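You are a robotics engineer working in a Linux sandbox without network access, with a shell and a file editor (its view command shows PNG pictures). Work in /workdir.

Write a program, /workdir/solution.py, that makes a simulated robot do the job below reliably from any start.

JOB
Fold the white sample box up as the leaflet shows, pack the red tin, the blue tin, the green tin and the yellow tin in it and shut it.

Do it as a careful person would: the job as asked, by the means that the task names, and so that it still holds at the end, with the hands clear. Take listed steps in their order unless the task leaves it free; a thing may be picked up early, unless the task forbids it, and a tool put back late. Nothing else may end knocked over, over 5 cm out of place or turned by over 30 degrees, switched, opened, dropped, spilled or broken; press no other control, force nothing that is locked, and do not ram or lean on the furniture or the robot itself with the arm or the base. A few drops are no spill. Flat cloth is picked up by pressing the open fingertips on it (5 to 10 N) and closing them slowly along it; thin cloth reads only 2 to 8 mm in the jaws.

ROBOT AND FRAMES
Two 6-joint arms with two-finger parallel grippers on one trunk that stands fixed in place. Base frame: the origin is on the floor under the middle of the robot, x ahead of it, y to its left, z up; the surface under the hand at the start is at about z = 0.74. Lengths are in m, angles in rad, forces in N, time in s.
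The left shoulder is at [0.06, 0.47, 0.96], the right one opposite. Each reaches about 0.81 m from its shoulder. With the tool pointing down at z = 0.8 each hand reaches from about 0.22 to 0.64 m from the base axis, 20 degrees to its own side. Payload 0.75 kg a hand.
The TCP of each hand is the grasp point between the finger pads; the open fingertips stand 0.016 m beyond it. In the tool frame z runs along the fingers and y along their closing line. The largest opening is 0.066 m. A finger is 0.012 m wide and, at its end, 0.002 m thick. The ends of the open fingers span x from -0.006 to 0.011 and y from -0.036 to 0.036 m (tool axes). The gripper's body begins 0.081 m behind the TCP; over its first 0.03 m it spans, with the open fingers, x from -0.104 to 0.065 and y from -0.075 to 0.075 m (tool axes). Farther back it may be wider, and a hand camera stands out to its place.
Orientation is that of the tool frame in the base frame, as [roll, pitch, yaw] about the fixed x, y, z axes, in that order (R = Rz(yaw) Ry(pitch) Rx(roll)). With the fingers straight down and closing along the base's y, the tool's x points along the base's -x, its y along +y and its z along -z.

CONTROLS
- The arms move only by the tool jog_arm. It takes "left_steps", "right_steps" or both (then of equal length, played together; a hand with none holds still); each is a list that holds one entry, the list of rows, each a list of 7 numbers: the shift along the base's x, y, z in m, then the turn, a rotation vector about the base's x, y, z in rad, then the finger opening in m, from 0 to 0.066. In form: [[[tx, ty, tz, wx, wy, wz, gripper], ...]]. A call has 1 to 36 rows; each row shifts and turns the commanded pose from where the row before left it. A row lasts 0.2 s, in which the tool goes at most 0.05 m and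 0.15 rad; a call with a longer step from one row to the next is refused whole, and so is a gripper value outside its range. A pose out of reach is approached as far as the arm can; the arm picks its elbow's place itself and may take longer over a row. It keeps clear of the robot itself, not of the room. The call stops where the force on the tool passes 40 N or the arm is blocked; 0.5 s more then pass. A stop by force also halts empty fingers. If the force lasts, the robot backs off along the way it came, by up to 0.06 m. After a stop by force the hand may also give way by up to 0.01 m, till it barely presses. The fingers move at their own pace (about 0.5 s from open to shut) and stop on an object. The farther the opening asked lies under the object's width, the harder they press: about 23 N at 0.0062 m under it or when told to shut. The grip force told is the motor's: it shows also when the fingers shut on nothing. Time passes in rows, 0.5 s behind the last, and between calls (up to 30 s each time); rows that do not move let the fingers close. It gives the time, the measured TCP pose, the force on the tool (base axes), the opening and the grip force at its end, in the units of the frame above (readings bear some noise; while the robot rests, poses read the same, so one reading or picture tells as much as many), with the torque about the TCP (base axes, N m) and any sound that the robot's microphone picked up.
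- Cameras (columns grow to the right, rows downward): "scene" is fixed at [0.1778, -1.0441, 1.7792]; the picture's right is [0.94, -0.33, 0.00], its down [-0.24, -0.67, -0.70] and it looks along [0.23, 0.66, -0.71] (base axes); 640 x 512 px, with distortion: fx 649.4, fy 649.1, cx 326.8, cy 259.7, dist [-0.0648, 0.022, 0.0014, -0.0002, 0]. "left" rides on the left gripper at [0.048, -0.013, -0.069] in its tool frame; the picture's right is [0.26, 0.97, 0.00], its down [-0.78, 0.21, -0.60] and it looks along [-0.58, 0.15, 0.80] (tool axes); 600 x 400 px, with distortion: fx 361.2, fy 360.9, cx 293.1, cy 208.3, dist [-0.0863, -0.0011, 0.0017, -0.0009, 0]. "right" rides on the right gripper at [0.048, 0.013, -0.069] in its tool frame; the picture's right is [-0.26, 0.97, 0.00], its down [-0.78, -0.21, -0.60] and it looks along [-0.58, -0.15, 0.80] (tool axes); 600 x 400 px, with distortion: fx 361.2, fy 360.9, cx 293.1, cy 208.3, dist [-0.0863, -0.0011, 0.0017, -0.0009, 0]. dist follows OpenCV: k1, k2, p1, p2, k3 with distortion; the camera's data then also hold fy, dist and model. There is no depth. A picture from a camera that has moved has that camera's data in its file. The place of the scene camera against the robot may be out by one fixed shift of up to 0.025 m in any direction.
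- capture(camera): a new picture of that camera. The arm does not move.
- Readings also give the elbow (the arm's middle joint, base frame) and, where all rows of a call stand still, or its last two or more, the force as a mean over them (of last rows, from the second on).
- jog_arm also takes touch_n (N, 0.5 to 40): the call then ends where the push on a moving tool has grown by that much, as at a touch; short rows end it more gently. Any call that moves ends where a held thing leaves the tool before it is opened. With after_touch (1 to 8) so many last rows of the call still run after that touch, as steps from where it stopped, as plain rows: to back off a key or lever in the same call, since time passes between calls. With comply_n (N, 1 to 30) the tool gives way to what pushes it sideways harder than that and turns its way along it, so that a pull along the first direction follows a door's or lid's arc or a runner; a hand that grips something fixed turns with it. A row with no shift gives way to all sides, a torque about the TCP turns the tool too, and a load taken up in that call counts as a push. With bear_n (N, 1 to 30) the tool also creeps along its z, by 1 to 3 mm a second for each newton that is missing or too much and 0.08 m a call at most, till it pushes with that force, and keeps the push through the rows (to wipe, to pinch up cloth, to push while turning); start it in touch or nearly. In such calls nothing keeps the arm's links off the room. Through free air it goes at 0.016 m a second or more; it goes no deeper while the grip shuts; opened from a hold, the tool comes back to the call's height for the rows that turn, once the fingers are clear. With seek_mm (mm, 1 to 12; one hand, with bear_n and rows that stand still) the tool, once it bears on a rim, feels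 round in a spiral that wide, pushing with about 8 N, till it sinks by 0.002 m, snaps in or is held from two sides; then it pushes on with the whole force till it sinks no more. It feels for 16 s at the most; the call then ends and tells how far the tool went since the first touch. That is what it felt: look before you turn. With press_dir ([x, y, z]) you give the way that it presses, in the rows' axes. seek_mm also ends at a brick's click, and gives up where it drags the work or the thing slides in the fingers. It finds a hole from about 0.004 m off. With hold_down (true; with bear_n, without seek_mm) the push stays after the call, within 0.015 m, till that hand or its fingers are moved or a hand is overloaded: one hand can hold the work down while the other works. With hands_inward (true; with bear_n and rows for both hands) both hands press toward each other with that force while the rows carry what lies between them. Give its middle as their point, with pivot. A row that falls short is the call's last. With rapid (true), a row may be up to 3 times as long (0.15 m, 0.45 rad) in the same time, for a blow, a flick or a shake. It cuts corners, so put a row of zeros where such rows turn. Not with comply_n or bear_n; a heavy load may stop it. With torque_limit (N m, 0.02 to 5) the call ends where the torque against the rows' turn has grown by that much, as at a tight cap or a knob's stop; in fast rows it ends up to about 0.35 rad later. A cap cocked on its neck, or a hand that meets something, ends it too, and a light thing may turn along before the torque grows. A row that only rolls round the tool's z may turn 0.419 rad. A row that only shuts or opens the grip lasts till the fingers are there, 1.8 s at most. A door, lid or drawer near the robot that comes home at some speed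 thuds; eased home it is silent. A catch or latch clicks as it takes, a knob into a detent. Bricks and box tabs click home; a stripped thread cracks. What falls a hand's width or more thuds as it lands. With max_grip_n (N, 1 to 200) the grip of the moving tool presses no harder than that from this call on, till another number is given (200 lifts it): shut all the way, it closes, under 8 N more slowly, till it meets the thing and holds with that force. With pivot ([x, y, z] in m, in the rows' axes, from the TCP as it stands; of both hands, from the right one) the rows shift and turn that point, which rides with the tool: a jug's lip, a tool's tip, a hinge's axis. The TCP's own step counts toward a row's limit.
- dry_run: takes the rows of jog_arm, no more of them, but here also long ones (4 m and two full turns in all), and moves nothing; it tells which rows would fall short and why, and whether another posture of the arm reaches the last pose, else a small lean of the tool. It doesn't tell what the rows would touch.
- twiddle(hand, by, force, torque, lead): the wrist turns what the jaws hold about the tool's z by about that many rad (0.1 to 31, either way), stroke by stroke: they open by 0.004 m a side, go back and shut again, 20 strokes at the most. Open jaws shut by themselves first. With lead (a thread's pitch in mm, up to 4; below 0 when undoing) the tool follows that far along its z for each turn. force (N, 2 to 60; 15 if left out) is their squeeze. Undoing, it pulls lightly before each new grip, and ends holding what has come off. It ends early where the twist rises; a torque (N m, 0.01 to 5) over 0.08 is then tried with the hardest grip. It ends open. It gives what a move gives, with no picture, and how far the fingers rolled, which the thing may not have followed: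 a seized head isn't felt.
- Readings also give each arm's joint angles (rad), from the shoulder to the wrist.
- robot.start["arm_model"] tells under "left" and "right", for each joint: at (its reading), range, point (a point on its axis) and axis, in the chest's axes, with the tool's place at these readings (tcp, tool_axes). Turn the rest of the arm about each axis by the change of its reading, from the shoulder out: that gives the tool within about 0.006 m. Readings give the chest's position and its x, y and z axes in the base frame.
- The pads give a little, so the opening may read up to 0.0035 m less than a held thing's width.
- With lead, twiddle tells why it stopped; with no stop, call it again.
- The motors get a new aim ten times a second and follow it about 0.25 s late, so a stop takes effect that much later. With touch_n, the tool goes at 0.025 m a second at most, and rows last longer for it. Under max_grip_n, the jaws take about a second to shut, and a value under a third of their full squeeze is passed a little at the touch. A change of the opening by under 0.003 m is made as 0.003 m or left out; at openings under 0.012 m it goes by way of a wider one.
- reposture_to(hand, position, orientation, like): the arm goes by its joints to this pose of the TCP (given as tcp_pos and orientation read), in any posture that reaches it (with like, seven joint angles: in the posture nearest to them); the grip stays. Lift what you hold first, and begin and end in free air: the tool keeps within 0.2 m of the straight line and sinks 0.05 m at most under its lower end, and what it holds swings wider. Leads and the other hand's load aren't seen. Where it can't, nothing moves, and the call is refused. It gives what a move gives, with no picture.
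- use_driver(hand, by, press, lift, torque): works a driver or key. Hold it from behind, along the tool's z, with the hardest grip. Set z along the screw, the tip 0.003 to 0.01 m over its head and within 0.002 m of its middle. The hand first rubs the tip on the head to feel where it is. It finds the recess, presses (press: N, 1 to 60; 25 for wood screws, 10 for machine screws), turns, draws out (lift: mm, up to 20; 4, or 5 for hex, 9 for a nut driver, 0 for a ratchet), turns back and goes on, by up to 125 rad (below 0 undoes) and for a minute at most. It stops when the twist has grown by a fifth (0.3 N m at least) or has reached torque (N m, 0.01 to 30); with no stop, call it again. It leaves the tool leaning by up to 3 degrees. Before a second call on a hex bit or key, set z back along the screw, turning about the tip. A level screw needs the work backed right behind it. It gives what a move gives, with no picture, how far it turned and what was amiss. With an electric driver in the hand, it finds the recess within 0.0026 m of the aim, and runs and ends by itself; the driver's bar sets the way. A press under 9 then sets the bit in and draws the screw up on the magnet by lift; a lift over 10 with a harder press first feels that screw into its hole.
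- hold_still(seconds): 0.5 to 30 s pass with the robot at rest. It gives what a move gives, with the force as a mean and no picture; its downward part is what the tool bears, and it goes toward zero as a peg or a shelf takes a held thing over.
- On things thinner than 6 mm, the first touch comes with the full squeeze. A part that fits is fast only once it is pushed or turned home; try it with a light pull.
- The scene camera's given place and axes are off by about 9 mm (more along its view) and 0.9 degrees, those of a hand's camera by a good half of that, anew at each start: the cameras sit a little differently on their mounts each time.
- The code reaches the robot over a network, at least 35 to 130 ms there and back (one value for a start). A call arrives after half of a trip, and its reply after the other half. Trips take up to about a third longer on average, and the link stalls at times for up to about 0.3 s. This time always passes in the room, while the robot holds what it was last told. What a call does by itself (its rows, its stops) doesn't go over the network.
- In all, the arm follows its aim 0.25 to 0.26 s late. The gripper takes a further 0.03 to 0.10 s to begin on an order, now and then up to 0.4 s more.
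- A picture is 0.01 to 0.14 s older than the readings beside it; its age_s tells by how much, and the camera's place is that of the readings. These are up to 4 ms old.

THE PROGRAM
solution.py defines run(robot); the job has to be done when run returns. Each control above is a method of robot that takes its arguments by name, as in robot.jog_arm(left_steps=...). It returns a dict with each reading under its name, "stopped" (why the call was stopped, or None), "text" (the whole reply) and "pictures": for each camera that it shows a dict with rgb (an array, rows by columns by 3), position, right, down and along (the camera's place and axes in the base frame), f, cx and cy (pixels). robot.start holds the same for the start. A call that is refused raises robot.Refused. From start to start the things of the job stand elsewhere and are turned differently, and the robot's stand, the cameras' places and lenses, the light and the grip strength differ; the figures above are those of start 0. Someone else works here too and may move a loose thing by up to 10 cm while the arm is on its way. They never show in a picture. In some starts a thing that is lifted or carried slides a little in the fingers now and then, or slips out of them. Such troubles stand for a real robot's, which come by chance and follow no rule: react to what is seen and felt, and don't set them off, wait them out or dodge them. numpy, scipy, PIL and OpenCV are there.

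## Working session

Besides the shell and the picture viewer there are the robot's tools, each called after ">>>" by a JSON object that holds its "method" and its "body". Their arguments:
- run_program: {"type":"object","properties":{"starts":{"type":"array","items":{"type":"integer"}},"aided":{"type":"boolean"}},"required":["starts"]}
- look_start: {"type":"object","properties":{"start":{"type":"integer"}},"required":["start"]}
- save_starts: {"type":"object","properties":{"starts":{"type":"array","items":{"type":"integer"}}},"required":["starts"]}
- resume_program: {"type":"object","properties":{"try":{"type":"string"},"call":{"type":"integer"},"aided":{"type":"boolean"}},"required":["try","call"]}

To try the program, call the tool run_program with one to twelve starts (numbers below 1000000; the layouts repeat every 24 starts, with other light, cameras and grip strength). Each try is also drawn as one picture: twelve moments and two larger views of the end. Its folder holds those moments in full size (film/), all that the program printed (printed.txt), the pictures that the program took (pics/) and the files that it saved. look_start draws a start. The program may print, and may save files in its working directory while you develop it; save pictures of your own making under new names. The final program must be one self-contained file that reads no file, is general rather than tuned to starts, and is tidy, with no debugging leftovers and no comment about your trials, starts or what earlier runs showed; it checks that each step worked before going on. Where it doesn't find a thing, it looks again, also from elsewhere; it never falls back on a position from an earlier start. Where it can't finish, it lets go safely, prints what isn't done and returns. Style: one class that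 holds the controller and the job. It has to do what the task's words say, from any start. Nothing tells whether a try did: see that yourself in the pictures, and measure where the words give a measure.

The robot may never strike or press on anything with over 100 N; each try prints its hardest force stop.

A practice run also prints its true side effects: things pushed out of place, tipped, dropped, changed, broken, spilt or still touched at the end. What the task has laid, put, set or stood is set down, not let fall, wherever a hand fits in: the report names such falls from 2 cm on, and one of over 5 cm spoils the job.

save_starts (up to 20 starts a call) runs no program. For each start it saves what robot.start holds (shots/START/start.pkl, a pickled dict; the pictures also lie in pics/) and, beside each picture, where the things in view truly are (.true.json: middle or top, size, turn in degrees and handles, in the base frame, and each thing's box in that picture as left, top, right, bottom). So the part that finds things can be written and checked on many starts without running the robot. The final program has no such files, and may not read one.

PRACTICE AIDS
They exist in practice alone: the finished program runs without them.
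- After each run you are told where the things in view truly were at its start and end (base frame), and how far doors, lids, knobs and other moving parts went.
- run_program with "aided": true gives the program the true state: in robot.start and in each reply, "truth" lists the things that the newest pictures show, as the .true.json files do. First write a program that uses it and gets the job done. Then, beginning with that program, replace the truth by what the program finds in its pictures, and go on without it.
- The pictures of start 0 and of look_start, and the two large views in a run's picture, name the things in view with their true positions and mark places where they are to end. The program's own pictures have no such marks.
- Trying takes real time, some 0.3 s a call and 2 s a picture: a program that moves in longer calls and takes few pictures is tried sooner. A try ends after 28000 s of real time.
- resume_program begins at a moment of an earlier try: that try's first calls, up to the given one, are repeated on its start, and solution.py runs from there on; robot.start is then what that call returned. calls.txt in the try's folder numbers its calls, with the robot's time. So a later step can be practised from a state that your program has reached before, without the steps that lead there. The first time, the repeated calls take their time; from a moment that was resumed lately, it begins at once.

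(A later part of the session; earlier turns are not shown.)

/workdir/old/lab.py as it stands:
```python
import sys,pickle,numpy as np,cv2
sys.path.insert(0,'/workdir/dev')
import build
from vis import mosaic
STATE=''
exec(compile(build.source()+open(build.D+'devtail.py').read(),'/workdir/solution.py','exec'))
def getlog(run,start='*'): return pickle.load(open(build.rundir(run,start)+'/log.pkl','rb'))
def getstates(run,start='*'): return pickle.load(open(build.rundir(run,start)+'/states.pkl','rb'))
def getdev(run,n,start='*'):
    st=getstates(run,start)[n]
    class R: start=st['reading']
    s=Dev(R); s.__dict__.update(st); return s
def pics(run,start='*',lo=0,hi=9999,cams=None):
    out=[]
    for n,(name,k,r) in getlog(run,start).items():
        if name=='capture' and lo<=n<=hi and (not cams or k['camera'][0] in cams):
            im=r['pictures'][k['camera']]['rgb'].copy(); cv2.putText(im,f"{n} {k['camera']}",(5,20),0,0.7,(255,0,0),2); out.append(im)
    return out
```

View /workdir/runs/071_start79/film.png

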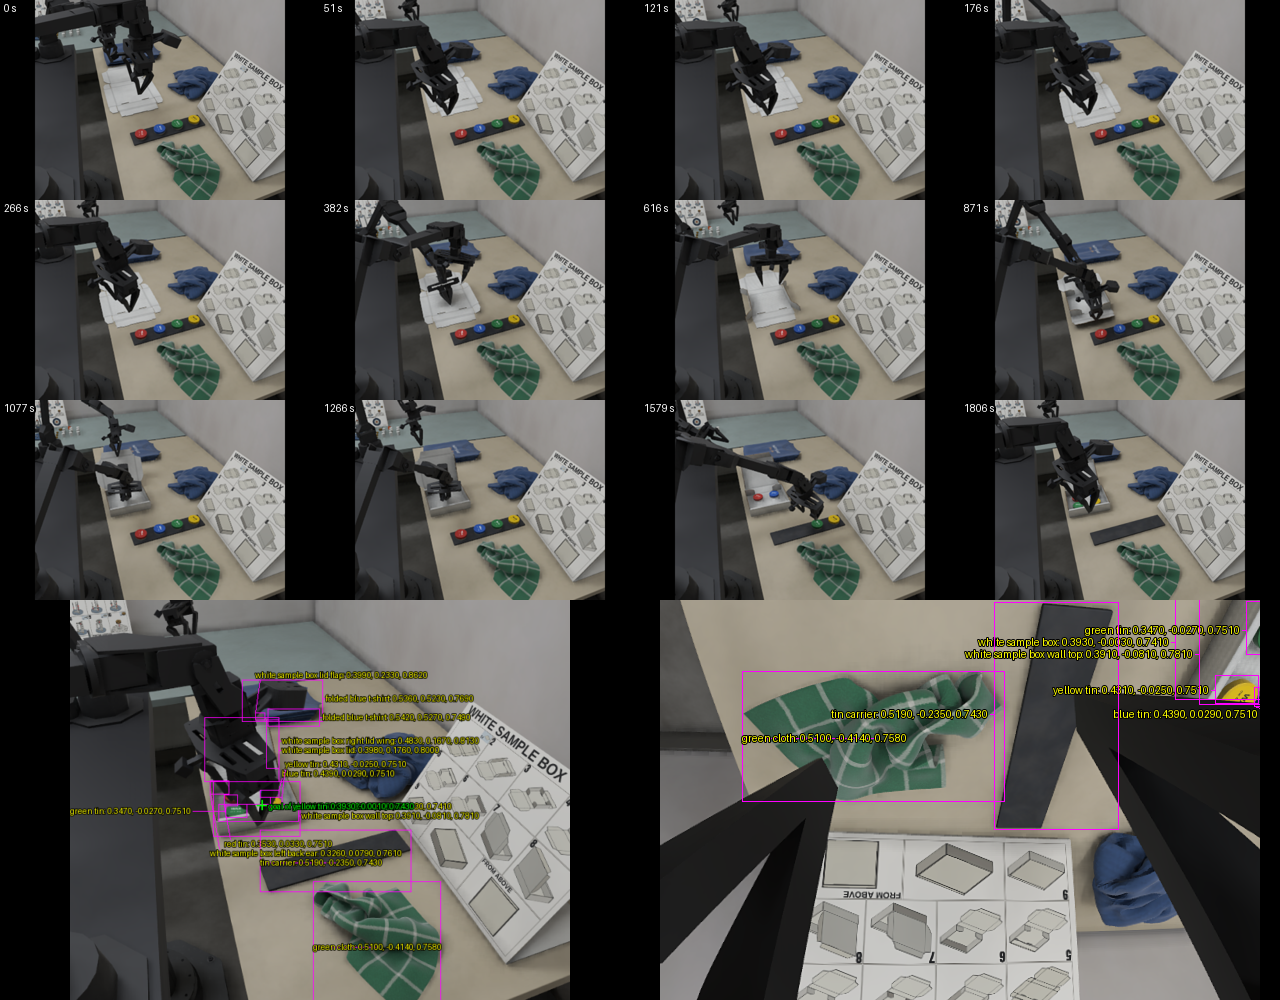

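View /workdir/runs/071_start91/film.png

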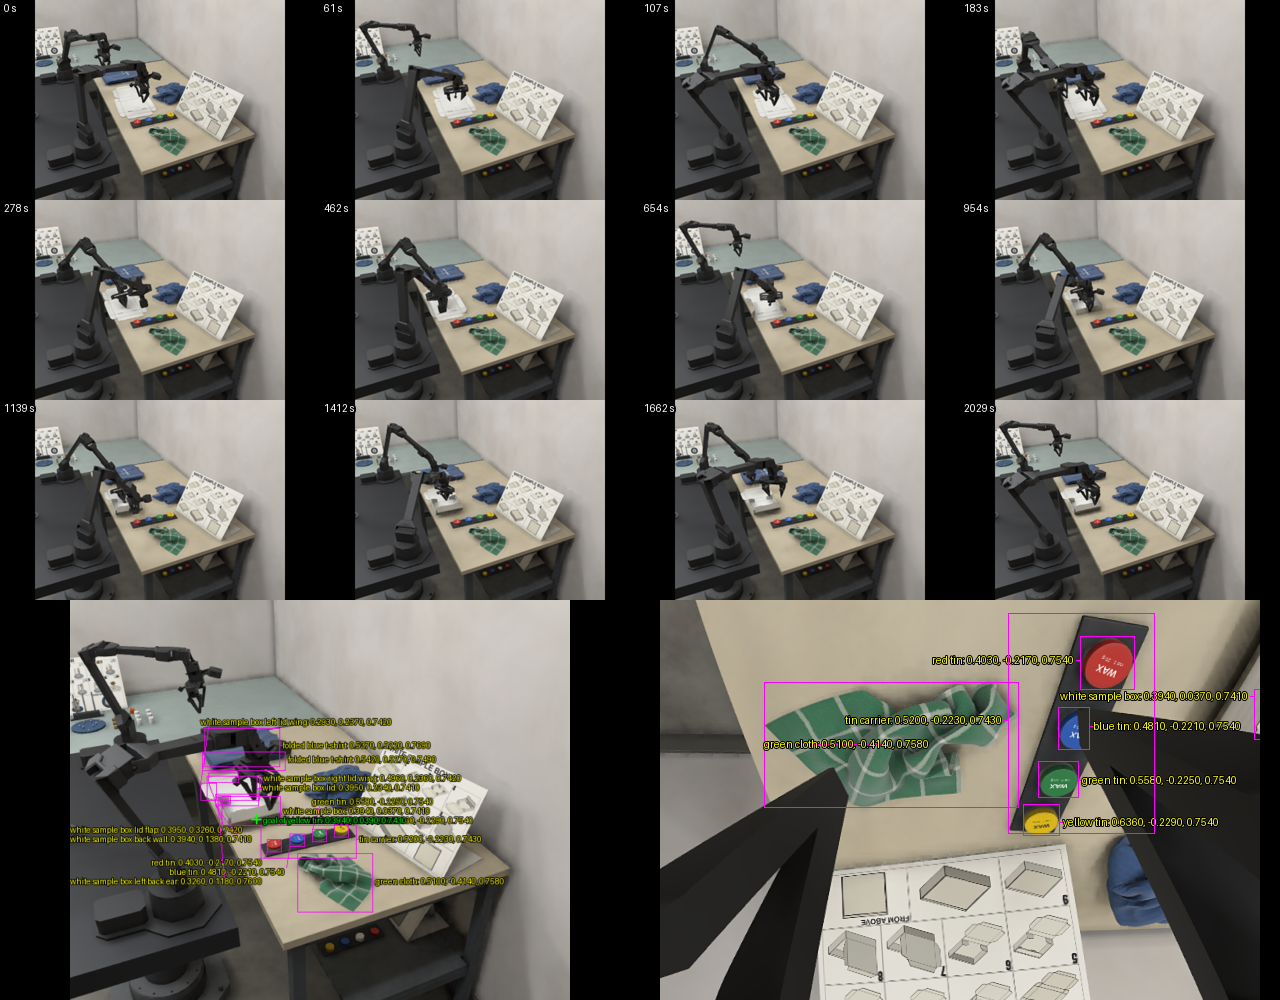

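```bash
cd /workdir; ls runs/071_start79 | head; head -c 1500 runs/071_start79/calls.txt; wc -l runs/071_start79/calls.txt; ls runs/071_start79/pics | wc -l; cat runs/071_start79/printed.txt | head -30; cat dev/xa.py; cat dev/devtail.py
```

```text
calls.txt
film
film.png
pics
printed.txt
solution.py
1 0.8 s reposture_to
2 1.6 s reposture_to
3 3.6 s jog_arm
4 7.2 s jog_arm
5 10.0 s jog_arm
6 10.0 s capture
7 16.2 s jog_arm
8 16.2 s capture
9 22.5 s jog_arm
10 22.5 s capture
11 26.8 s jog_arm
12 26.8 s capture
13 32.7 s jog_arm
14 32.7 s capture
15 40.2 s jog_arm
16 40.3 s capture
17 44.8 s jog_arm
18 44.8 s capture
19 50.7 s jog_arm
20 56.8 s jog_arm
21 56.8 s capture
22 59.6 s jog_arm
23 59.7 s capture
24 62.8 s jog_arm
25 62.8 s capture
26 70.6 s jog_arm
27 70.6 s capture
28 78.1 s jog_arm
29 78.1 s capture
30 82.0 s jog_arm
31 82.0 s capture
32 94.1 s jog_arm
33 94.2 s capture
34 95.6 s jog_arm
35 95.6 s capture
36 103.1 s jog_arm
37 103.2 s capture
38 111.0 s jog_arm
39 112.0 s jog_arm
40 116.2 s jog_arm
41 116.2 s capture
42 121.2 s jog_arm
43 125.2 s jog_arm
44 128.2 s jog_arm
45 136.0 s jog_arm
46 137.9 s jog_arm
47 141.3 s jog_arm
48 145.7 s jog_arm
49 145.8 s capture
50 147.9 s jog_arm
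51 147.9 s capture
52 152.1 s jog_arm
53 152.2 s capture
54 154.4 s jog_arm
55 154.4 s capture
56 159.9 s jog_arm
57 159.9 s capture
58 165.2 s jog_arm
59 165.2 s capture
60 173.5 s jog_arm
61 176.3 s jog_arm
62 176.3 s capture
63 179.8 s jog_arm
64 179.9 s capture
65 184.5 s jog_arm
66 184.6 s capture
67 187.6 s jog_arm
68 187.7 s capture
69 191.3 s jog_arm
70 191.4 s capture
71 197.5 s jog_arm
72 197.5 s capture
73 200.0 s jog_arm
74 200.1 s capture
75 203.9 s jog_arm
76 203.9 s capture
77 207.4 s jog_arm
78 207.4 s capture
79 215.3 s jog_arm
80 217.1 s jog_arm
81 223.2 s jog_arm499 runs/071_start79/calls.txt
282
The box is not packed and shut: the left hand has no room for its work.
def exp(s):
    global CHEAT,MAXSTOP; CHEAT=False; MAXSTOP=10
    job(s)


import sys, pickle, copy, time, traceback, base64, zlib
np.set_printoptions(suppress=True, linewidth=200, precision=4)
def rd(v,n=0): 
    a=np.round(np.asarray(v,float),n); return (a.astype(int) if n==0 else a).tolist()
T0=time.time(); MAXSTOP=4; LIMIT=4200; SPLIT=0; HALT=False; CHEAT=False; VIEWS=1
NOSTATE=('robot','log','states','names','parents','creases','outlines','carries','edge_point','edge_out','edge_panel','edge_crease','card_point','card_panel','notes')
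TN={'left side':'side left','right side':'side right','left front ear':'front ear left','right front ear':'front ear right','left back ear':'back ear left','right back ear':'back ear right','front wall':'front','wall top':'rim','inner wall':'inner','back wall':'back','lid':'lid','left lid wing':'wing left','right lid wing':'wing right','tuck flap':'flap','lid flap':'flap'}
SHORT={'side left':'sL','side right':'sR','front ear left':'feL','front ear right':'feR','back ear left':'beL','back ear right':'beR','wing left':'wL','wing right':'wR'}
class Dev(BoxPacker):
    def __init__(s,robot):
        s.log={}; s.states={}; s.n=0; s.notes=[]; s.tr={}
        if STATE:
            st=pickle.loads(zlib.decompress(base64.b64decode(STATE)))
            class R: start=st['reading']
            super().__init__(R); s.robot=robot; s.__dict__.update(st)
            if 'left_tcp_pos' in robot.start:
                d=max(np.abs(np.array(robot.start[h+'_tcp_pos'])-s.reading[h+'_tcp_pos']).max() for h in HANDS)
                if d>0.0005: print('resume differs',d)
                s.reading=robot.start
        else: super().__init__(robot)
        s.log[s.n]=('start',{},dict(robot.start,pictures={})); s.eat(robot.start)
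    def eat(s,r):
        for t in r.get('truth',[]): s.tr[t['name'].replace('white sample box ','')]=dict(t,n=s.n)
    def keep(s):
        st={k:v for k,v in s.__dict__.items() if k not in NOSTATE}
        st['reading']={k:v for k,v in s.reading.items() if k not in('pictures','arm_model','text')}
        s.states[s.n]=copy.deepcopy(st)
    def mark(s,name):
        s.keep(); print(f'== {name} @{s.n} t={s.reading["time_s"]:.0f}')
    def note(s,*a): s.notes.append(f'{s.n}: '+' '.join(map(str,a)))
    def call(s,name,**k):
        if time.time()-T0>LIMIT: raise SystemError('real time')
        r=super().call(name,**k); s.n+=1; s.log[s.n]=(name,k,dict(r,pictures={c:dict(p,rgb=None) for c,p in r.get('pictures',{}).items()})); s.eat(r); s.keep()
        if name!='capture': s.note(*[f"{h[0]}{rd(s.inbox(s.tip(h)[0]))} e{rd((s.tip(h)[0]-s.tip(h,s.goal[h])[0])@s.box_axes*1000)} g{r[h+'_grip_width']*1000:.0f} F{np.linalg.norm(r[h+'_wrist_force']):.0f}" for h in HANDS if h+'_steps' in k],s.truth(),'<'+[f.name for f in traceback.extract_stack() if f.name not in('call','drive','move','press','play','work','perform')][-1])
        for key in r:
            if 'reach' in key: s.note(key[:23],r[key]); s.reaches=getattr(s,'reaches',0)+1; s.reaches<3 and print(s.n,key[:23],r[key])
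        if r['stopped']:
            (s.note if 'held thing' in r['stopped'] and not s.carrying else print)(s.n,'STOP',r['stopped'][11:60])
            s.stops=getattr(s,'stops',0)+('held thing' not in r['stopped'])
            if s.stops>MAXSTOP: raise SystemError('stops')
            if HALT and 'held thing' not in r['stopped']: raise SystemError('stop')
        for key in r:
            if 'sound' in key or 'heard' in key: print(s.n,key,r[key])
        return r
    def off(s):
        t=copy.copy(s); t.use_truth(); dp=(s.box_place-t.box_place)[:2]*1000; dy=np.degrees(s.box_yaw()-t.box_yaw())
        e={k:(s.angle(k),t.angle(k)) for k in s.names[1:]}; e['inner']=tuple(np.add(e['inner'],e.pop('rim'))+e['front']); e['lid']=tuple(np.add(e['lid'],e['back']))
        return f"d{rd(dp)} {dy:.1f} "+' '.join(f"{'*'*(k in s.touched)}{SHORT.get(k,k)}={a:.0f}/{b:.0f}" for k,(a,b) in e.items() if abs(a-b)>3), np.abs(dp).max()>6 or abs(dy)>2 or any(abs(a-b)>12 for a,b in e.values())
    def refit(s,views,touched,far,trust=5):
        sh,ag=r=super().refit(views,touched,far,trust); s.note('refit',len(views),'far'*far,[t for t in touched if t not in s.touched] or '',f"{ag.sum():.0f}/{sh.sum()}",s.off()[0] if s.tr else ''); return r
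    def recognise(s,views):
        r=super().recognise(views)
        if r and s.tr and s.off()[1]:
            print(s.n,'PERC',s.off()[0])
            if CHEAT: s.use_truth()
        if not s.tr: s.note('seen',r,rd(s.box_place*1000),rd(np.degrees(s.box_yaw())),' '.join(f"{SHORT.get(k,k)}={s.angle(k):.0f}" for k in s.names if abs(s.angle(k))>2.5))
        return r
    def look(s,hand,*a,**k):
        s.acted=s.n
        try: super().look(hand,*a,**k)
        except Unfinished as e:
            if not CHEAT or isinstance(e,Stopped): raise
            print(s.n,'PERC unrecognised'); s.use_truth(); s.touched=()
    def snap(s,hand):
        v=super().snap(hand); s.note('snap',hand,'touched',s.touched); return v
    def work(s,hand,poses,*a,**k):
        if not SPLIT:
            for i in range(10,len(poses)-1):
                if poses[i] is poses[i-10] and poses[i+1] is not poses[i]: super().work(hand,poses[:i-3],*a,**k); return super().work(hand,poses[i:],*a,**k)
            return super().work(hand,poses,*a,**k)
        for i in range(0,len(poses),SPLIT): r=super().work(hand,poses[i:i+SPLIT],*a,**k)
        return r
    def choose(s,hand,wishes,path,moving=None,*a,**k):
        try: return super().choose(hand,wishes,path,moving,*a,**k)
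        except Unfinished:
            o=OTHER[hand]
            for A in(wishes[0],wishes[0]*[-1,-1,1]):
                T=[]
                for p in path(A):
                    grip=p[2]; q=s.joints_for(hand,*p[:2]); T.append([*np.degrees(np.minimum(q-JOINT_LOW,JOINT_HIGH-q)),1000*s.room_gap(s.hand_points(p[:2],grip)[1]),1000*s.hand_distance(s.card_points(moving),p[:2],grip)[1],1000*s.arm_gap({hand:q,o:s.joints(o)},{hand:grip,o:s.grip[o]})])
                print('  why (joints, room, card, arm):',rd(np.min(T,0)),'at',rd(np.argmin(T,0)))
            raise
    def find_cloth(s,views):
        c,a=super().find_cloth(views); s.note('cloth',len(c),(a<0.004).sum(),rd(a.min()*1000) if len(a) else '',rd(c[a.argmin()]*1000) if len(a) else ''); return c,a
    def sight_tins(s,v):
        r=super().sight_tins(v); s.note('tins',[(c,rd((s.tins[c]-s.tr[c+' tin']['centre'][:2])*1000)) for c in r if r[c][0]>ROUND and c+' tin' in s.tr]); return r
    def let_go(s):
        print(s.n,'LETGO',sys.exc_info()[1],[f.name for f in traceback.extract_tb(sys.exc_info()[2])][2:-1]); super().let_go()
    def scene(s): s.call('capture',camera='scene')
    def inbox(s,p): return (p-s.box_place)@s.box_axes*1000+[0,0,1.5]
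    def truth(s):
        b=s.tr.get('white sample box')
        if not b: return ''
        return f"box {rd(np.array(b['centre'])*1000)} y{b['yaw']:.0f} t{b['tilt']:.0f} "+' '.join(f"{SHORT.get(TN.get(k,k),TN.get(k,k))}{'' if t['n']==s.n else '?'}={t['now']:.0f}" for k,t in s.tr.items() if 'now' in t and abs(t['now'])>=1)
    def tell(s,name='',*hands):
        print(s.n,name,*[f"{h[0]}{rd(s.inbox(s.tip(h)[0]),1)} e{rd((s.tip(h)[0]-s.tip(h,s.goal[h])[0])@s.box_axes*1000,1)}" for h in hands],s.truth())
    def use_truth(s):
        for k,t in s.tr.items():
            if k in TN and t['n']>=getattr(s,'acted',0): s.expect({TN[k]:t['now']})
        p,y=s.true_pose(); d,dy,c=getattr(s,'gauge',(np.array([.0028,-.0023,0]),-0.006,np.array([.433,.072,0])))
        s.box_place=c+s.turn(Z*dy)@(p-c)+d; s.box_place[2]=TABLE+CARD/2; s.box_axes=s.turn(Z*(y+dy))
    def true_pose(s):
        b=s.tr['white sample box']; P=[(np.zeros(3),b['centre'])]+[(s.creases[s.names.index(TN[k])][0],t['pivot']) for k,t in s.tr.items() if k in('left side','right side','front wall','back wall') and t['n']==b['n']]
        a,w=np.array(P).transpose(1,0,2); a0,w0=a-a.mean(0),w-w.mean(0); y0=np.radians(b['yaw'])
        y=np.arctan2((a0[:,0]*w0[:,1]-a0[:,1]*w0[:,0]).sum()+0.003*np.sin(y0),(a0*w0)[:,:2].sum()+0.003*np.cos(y0))
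        return w.mean(0)-s.turn(Z*y)@a.mean(0),y
    def fit_arms(s,*a):
        r=super().fit_arms(*a); s.note('fit',rd(np.array(r)*100)); return r
    def calibrate(s,views):
        r=super().calibrate(views); s.note('calib',r,len(views))
        if s.tr: p,y=s.true_pose(); s.gauge=(s.box_place-p,s.box_yaw()-y,p); s.note('gauge',s.gauge)
        for h in HANDS: s.note(h,rd(np.degrees(s.calibration[h][:6]),1),rd(s.calibration[h][6:]*1000,1))
        return r
    def save(s):
        pickle.dump(s.log,open('log.pkl','wb')); pickle.dump(s.states,open('states.pkl','wb')); open('notes.txt','w').write('\n'.join(s.notes)+'\n')
def job(s,first=0,last=99):
    for i,step in enumerate(s.steps()):
        if first<=i<=last:
            s.keep(); name=getattr(step,'__name__',None) or step.func.__name__+str(step.args); s.note('STEP',i,name,round(time.time()-T0),round(time.process_time())); s.marks=getattr(s,'marks','')+f' {i}@{s.n}'
            s.do(step)
        if i>=last: break
def run(robot):
    s=Dev(robot)
    try: exp(s)
    except Exception: print('\n'.join(l for l in traceback.format_exc().split('\n') if not l.startswith('    ')).replace('\n  File "solution.py", line','')[-300:])
    finally: print(getattr(s,'marks','')); s.tell(); s.mark('end'); s.save()
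```

```bash
cd /workdir; cat dev/job.py; sed -n 288,330p dev/fold.py
```

```text
    # ------------------------------------------------------------------ getting ready

    def viewpoint(self, hand, target, axes, distance):
        """Place of the fingertips at which the camera has a target in the free part of its picture."""
        ray = self.turn(CAMERA_TURN[hand]) @ self.unit([0, -0.18, 1])
        return target - axes @ (CAMERA_PLACE[hand] - TIP + distance * ray)

    def point_camera(self, hand, target, azimuth, slant, distance):
        """Has a camera look at a target toward an azimuth, slanting from straight down (degrees)."""
        to_tool = self.tool_axes(self.turn(CAMERA_TURN[hand]) @ [0, -0.1, 1], Y).T

        def path(sight):
            axes = sight @ to_tool
            return [(target - distance * sight[:, 2] - axes @ (CAMERA_PLACE[hand] - TIP), axes, OPEN)]

        wishes = [self.pointing(azimuth, slant, roll) for roll in (0, 20, -20, 40, -40, 65, -65, 90)]
        self.travel(hand, *path(self.choose(hand, wishes, path, None, 0.03))[0])

    def sights(self, hand, panels):
        """Targets (mm from the box's middle), azimuths, slants and distances from which a hand sees some panels."""
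        lid, side = self.angle("back") + self.angle("lid"), SIDE[hand]
        if hand == "left" and ("lid" in panels or lid > 15):
            target = (0, np.interp(lid, [100, 170], [110, 20]), 70)
            ways = (-10, 30, 0.34), (-90, 5, 0.35), (-45, 35, 0.36), (-25, 20, 0.39)
        else:
            x, y, _ = self.in_box(self.card_points()[self.card_panel == self.names.index(panels[0])].mean(0))
            target = (0.6 * x, np.clip(0.5 * y + 35 * side, -55, 55), 20)
            ways = (-90 * side, 28, 0.27), (-55 * side, 30, 0.28), (-110 * side, 38, 0.27), (-60 * side, 15, 0.38)
        return [(target, *way) for way in ways]

    def look(self, hand, panels=("floor",), sights=None):
        """Fits the box to what a hand's camera shows of it; what was touched is looked at from two places."""
        views = []
        for target, azimuth, slant, distance in sights or self.sights(hand, panels):
            with contextlib.suppress(Hemmed):
                self.point_camera(hand, self.at(*target), azimuth + np.degrees(self.box_yaw()), slant, distance)
                views = [*views[-1:], self.snap(hand)]
                if len(views) > bool(self.touched) and self.recognise(views):
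                    self.touched = ()
                    return
        raise Unfinished("the box was not recognised")

    def watch(self):
        """Looks at the box with the left hand, from where that is out of the right one's way."""
        ways = (-25, 30, 0.4), (-45, 25, 0.42), (-10, 35, 0.38), (-35, 35, 0.44)
        self.look("left", sights=[((0, 0, 20), *way) for way in ways])

    def look_for_blank(self):
        """Returns a view from high up in which the flat blank was found."""
        box = self.box_place, self.box_axes
        for hand, target in (("left", (0.46, 0.06)), ("right", (0.42, 0.0)), ("left", (0.36, 0.2)),
                             ("right", (0.4, -0.15)), ("left", (0.55, 0.1))):
            self.park(OTHER[hand])
            axes = self.pointing(-50 * SIDE[hand], 0)
            self.travel(hand, self.viewpoint(hand, np.array([*target, TABLE]), axes, 0.38), axes, OPEN)
            view = self.snap(hand)
            if self.sight_blank(view, 180):
                return view
            self.box_place, self.box_axes = box
        raise Unfinished("the flat box was not found")

    def survey_poses(self, hand, count, seed):
        """Poses, as unlike one another as can be, from which the camera sees much of the blank."""
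        random = np.random.default_rng(seed)
        card, poses = self.card_points(), []
        for _ in range(4000):
            azimuth, tilt, roll, distance = random.uniform([-90, -5, -180, 0.2], [90, 45, 180, 0.29])
            axes = self.pointing(azimuth - 50 * SIDE[hand], tilt, roll)
            place = self.viewpoint(hand, self.at(0, random.uniform(-50, 110), 0), axes, distance)
            q = self.joints_for(hand, place, axes)
            if (self.joint_room(q) > 0.12 and place[2] > 0.83 and self.camera(hand, q)[1][2] @ [0, -0.18, 1] < -0.7
                    and self.free_gap(hand, q, OPEN, card) > 0.05):
                poses.append((place, axes, q))
            if len(poses) == 120:
                break
        chosen = poses[:1]
        while 0 < len(chosen) < count:
            chosen.append(max(poses, key=lambda a: min(np.linalg.norm((a[2] - b[2]) * [3, 2, 1, 1, 1, 0.5])
                                                       for b in chosen)))
        return sorted(chosen, key=lambda pose: pose[2][5])

    def survey(self, count):
        """Finds the blank and, from so many views of it by each camera, where the hands truly are."""
        for attempt in range(3):
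            views = [self.look_for_blank()]
            for hand in HANDS:
                self.park(OTHER[hand])
                for place, axes, _ in self.survey_poses(hand, count + attempt, attempt):
                    self.travel(hand, place, axes)
                    views.append(self.snap(hand))
            if self.calibrate(views):
                return
        raise Unfinished("the arms could not be calibrated on the flat box")

    def get_ready(self):
        for hand in HANDS:
            self.take_over(hand)
        self.clear()
        self.survey(6)

    def lay_out(self):
        """Finds the tins, and from them the leaflet beyond and a working place for the box beside them."""
        for colour in TINS:
            if colour not in self.tins:
                self.find_tin(colour)
        x, y = np.transpose(list(self.tins.values()))
        self.leaflet_foot = max(x.max(), np.median(x) + 0.117) + 0.075
        self.bench = np.array([BENCH[0], np.clip(y[np.argsort(np.abs(x - BENCH[0]))[:2]].max() + 0.24, BENCH[1], 0.03)])

    def bring_blank(self):
        """Brings the blank to its working place, where it lies flat on the bare table, and calibrates on it anew."""
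        self.place_box("left", 0.009)
        self.free_blank()
        self.survey(9)
        def pose(axes, ear, wall, opening=0.001):
            return (self.on(name, (x * 119, y * 105, 0), {name: ear, side: wall}),
                    axes @ self.turn(-Z * np.radians(x * y * max(ear, -10))), opening)

        def path(axes):
            start, end = pose(axes, self.angle(name), self.angle(side), 0.04), pose(axes, 85, 90, 0.03)
            return [self.shifted(start, 0.03 * Z), *self.dwell(start, 0.4),
                    *self.dwell(pose(axes, first, self.angle(side)), 0.8),
                    *(pose(axes, ear, 84) for ear in np.linspace(first, 148, 9)[1:]),
                    *self.dwell(pose(axes, 148, 84), 4), pose(axes, 125, 85), pose(axes, 105, 86), pose(axes, 85, 90),
                    *self.dwell(end, 0.8), self.shifted(end, 0.03 * Z)]

        away = self.unit((self.on(name, (x * 119, y * 78, 0)) - SHOULDER[hand]) * [1, 1, 0])
        wishes = [self.tool_axes(lean * away - Z, self.box_axes[:, 0]) for lean in (0, 0.05, 0.1, 0.15)]
        self.perform(hand, wishes, path)
        self.expect({name: 85})

    def fold_ear(self, end, which):
        name, side = f"{end} ear {which}", "side " + which
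        hand, spot = ("right", (30, 62)) if end == "front" else ("left", (30, -58))
        self.achieve(f"the {which} {end} ear is not folded in", hand, spot, (name, side),
                     lambda: self.turn_ear if self.angle(name) < 74 else None, name, side, tries=4)

    # ------------------------------------------------------------------ the double front wall

    @staticmethod
    def front_at(angles):
        return dict(zip(FRONT, angles))

    def front_rolled(self):
        return self.angle("front") > 78 and sum(self.angle(name) for name in FRONT) > 150

    def pry_front(self, hand):
        """Lifts the inner wall's edge off the table by the grip of a fingertip's corner."""
        inward = self.box_axes[:, 1]

        def pose(axes, depth, angle, push=0, lift=0):
            angles = self.front_at((0, 0.55 * angle, 0.45 * angle))
            return (*self.corner_at(self.on("inner", (0, depth - 163, -1.5), angles), axes, inward),
                    self.panel_axes("inner", angles) @ [0, push, lift])

        def path(axes):
            first, last = pose(axes, -6, 0), pose(axes, 1, 70)
```

```bash
cd /workdir; awk '$2>980' runs/071_start79/calls.txt | awk '{printf "%s:%d%s ", $1,$2,substr($4,1,1)}'; echo; ls runs/071_start79/pics | grep png | tail -75 | tr '\n' ' '; cat runs/071_start79/pics/$(ls runs/071_start79/pics | grep json | tail -1); cat dev/show.py
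```

```text
287:981j 288:985j 289:988j 290:988c 291:992j 292:994j 293:995j 294:1001j 295:1001c 296:1008j 297:1015j 298:1022j 299:1027j 300:1034j 301:1034c 302:1042j 303:1047j 304:1047c 305:1060j 306:1068j 307:1077j 308:1078j 309:1086j 310:1087j 311:1087c 312:1095j 313:1100j 314:1100c 315:1107j 316:1115j 317:1123j 318:1126j 319:1135j 320:1139j 321:1139c 322:1147j 323:1152j 324:1152c 325:1165j 326:1170j 327:1170c 328:1179j 329:1182j 330:1190j 331:1196j 332:1204j 333:1204c 334:1212j 335:1217j 336:1217c 337:1230j 338:1238j 339:1245j 340:1253j 341:1257j 342:1257c 343:1265j 344:1270j 345:1270c 346:1284j 347:1288j 348:1288c 349:1296j 350:1304j 351:1310j 352:1317j 353:1317c 354:1325j 355:1330j 356:1330c 357:1341j 358:1349j 359:1354j 360:1362j 361:1362c 362:1370j 363:1374j 364:1374c 365:1387j 366:1392j 367:1392c 368:1398j 369:1406j 370:1414j 371:1416j 372:1420j 373:1420c 374:1428j 375:1432j 376:1433c 377:1444j 378:1446j 379:1450j 380:1453j 381:1453c 382:1459j 383:1459c 384:1463j 385:1463c 386:1467j 387:1468j 388:1470j 389:1470c 390:1476j 391:1478j 392:1482j 393:1487j 394:1488c 395:1495j 396:1497j 397:1497c 398:1502j 399:1502c 400:1510j 401:1510c 402:1515j 403:1515c 404:1519j 405:1520j 406:1522j 407:1522c 408:1525j 409:1526r 410:1526r 411:1529j 412:1532j 413:1532c 414:1534j 415:1534c 416:1538j 417:1538c 418:1543j 419:1544j 420:1545j 421:1545c 422:1552j 423:1554j 424:1557j 425:1564j 426:1564c 427:1565j 428:1565c 429:1569j 430:1569c 431:1570j 432:1570c 433:1579j 434:1580j 435:1580c 436:1585j 437:1586j 438:1587j 439:1587c 440:1594j 441:1596j 442:1600j 443:1607j 444:1607c 445:1608j 446:1608c 447:1612j 448:1612c 449:1614j 450:1614c 451:1622j 452:1624j 453:1624c 454:1628j 455:1630j 456:1631j 457:1631c 458:1638j 459:1640j 460:1643j 461:1649j 462:1649c 463:1651j 464:1651c 465:1659j 466:1660j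 467:1662j 468:1662c 469:1667j 470:1669j 471:1676j 472:1678j 473:1685j 474:1686r 475:1687r 476:1690j 477:1693j 478:1697j 479:1702j 480:1706j 481:1712j 482:1712c 483:1720j 484:1725j 485:1725c 486:1753j 487:1758j 488:1758c 489:1765j 490:1768j 491:1777j 492:1780j 493:1786j 494:1786c 495:1791j 496:1793j 497:1796j 498:1801j 499:1805j 
238_left.png 240_left.png 242_left.png 249_left.png 251_left.png 256_left.png 262_right.png 269_right.png 271_right.png 274_right.png 280_right.png 282_right.png 287_left.png 294_left.png 299_right.png 305_right.png 307_right.png 314_right.png 316_right.png 330_right.png 333_right.png 338_right.png 343_left.png 350_left.png 353_left.png 361_left.png 364_left.png 372_left.png 375_left.png 378_left.png 385_left.png 388_left.png 394_left.png 398_left.png 401_left.png 406_left.png 409_left.png 415_left.png 418_left.png 421_left.png 428_left.png 431_left.png 436_right.png 438_left.png 440_right.png 444_left.png 449_right.png 453_left.png 455_right.png 457_left.png 459_right.png 463_left.png 469_right.png 471_left.png 473_right.png 477_left.png 482_right.png 484_left.png 486_right.png 488_left.png 492_right.png 496_left.png 501_right.png 503_left.png 505_right.png 507_left.png 510_right.png 514_left.png 519_right.png 521_left.png 525_left.png 540_left.png 543_left.png 547_left.png 553_left.png {"position": [0.2337, 0.1458, 1.1021], "right": [0.0773, -0.9944, 0.0718], "down": [-0.9236, -0.0985, -0.3705], "along": [0.3755, -0.0377, -0.926], "f": 361.2, "cx": 293.1, "cy": 208.3, "fy": 360.9, "dist": [-0.0863, -0.0011, 0.0017, -0.0009, 0], "model": "radial", "age_s": 0.032}import sys; sys.path.insert(0,'/workdir/dev')
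from lab import *
a=sys.argv[1:]
run,_,st=a[0].partition('_')
P=pics(run,st or '*',int(a[1]) if len(a)>1 else 0,int(a[2]) if len(a)>2 else 9999,a[3] if len(a)>3 else None)
n=int(a[4]) if len(a)>4 else 3
mosaic(P,min(n,len(P)),'/workdir/v/a.png',float(a[5]) if len(a)>5 else 1)
```

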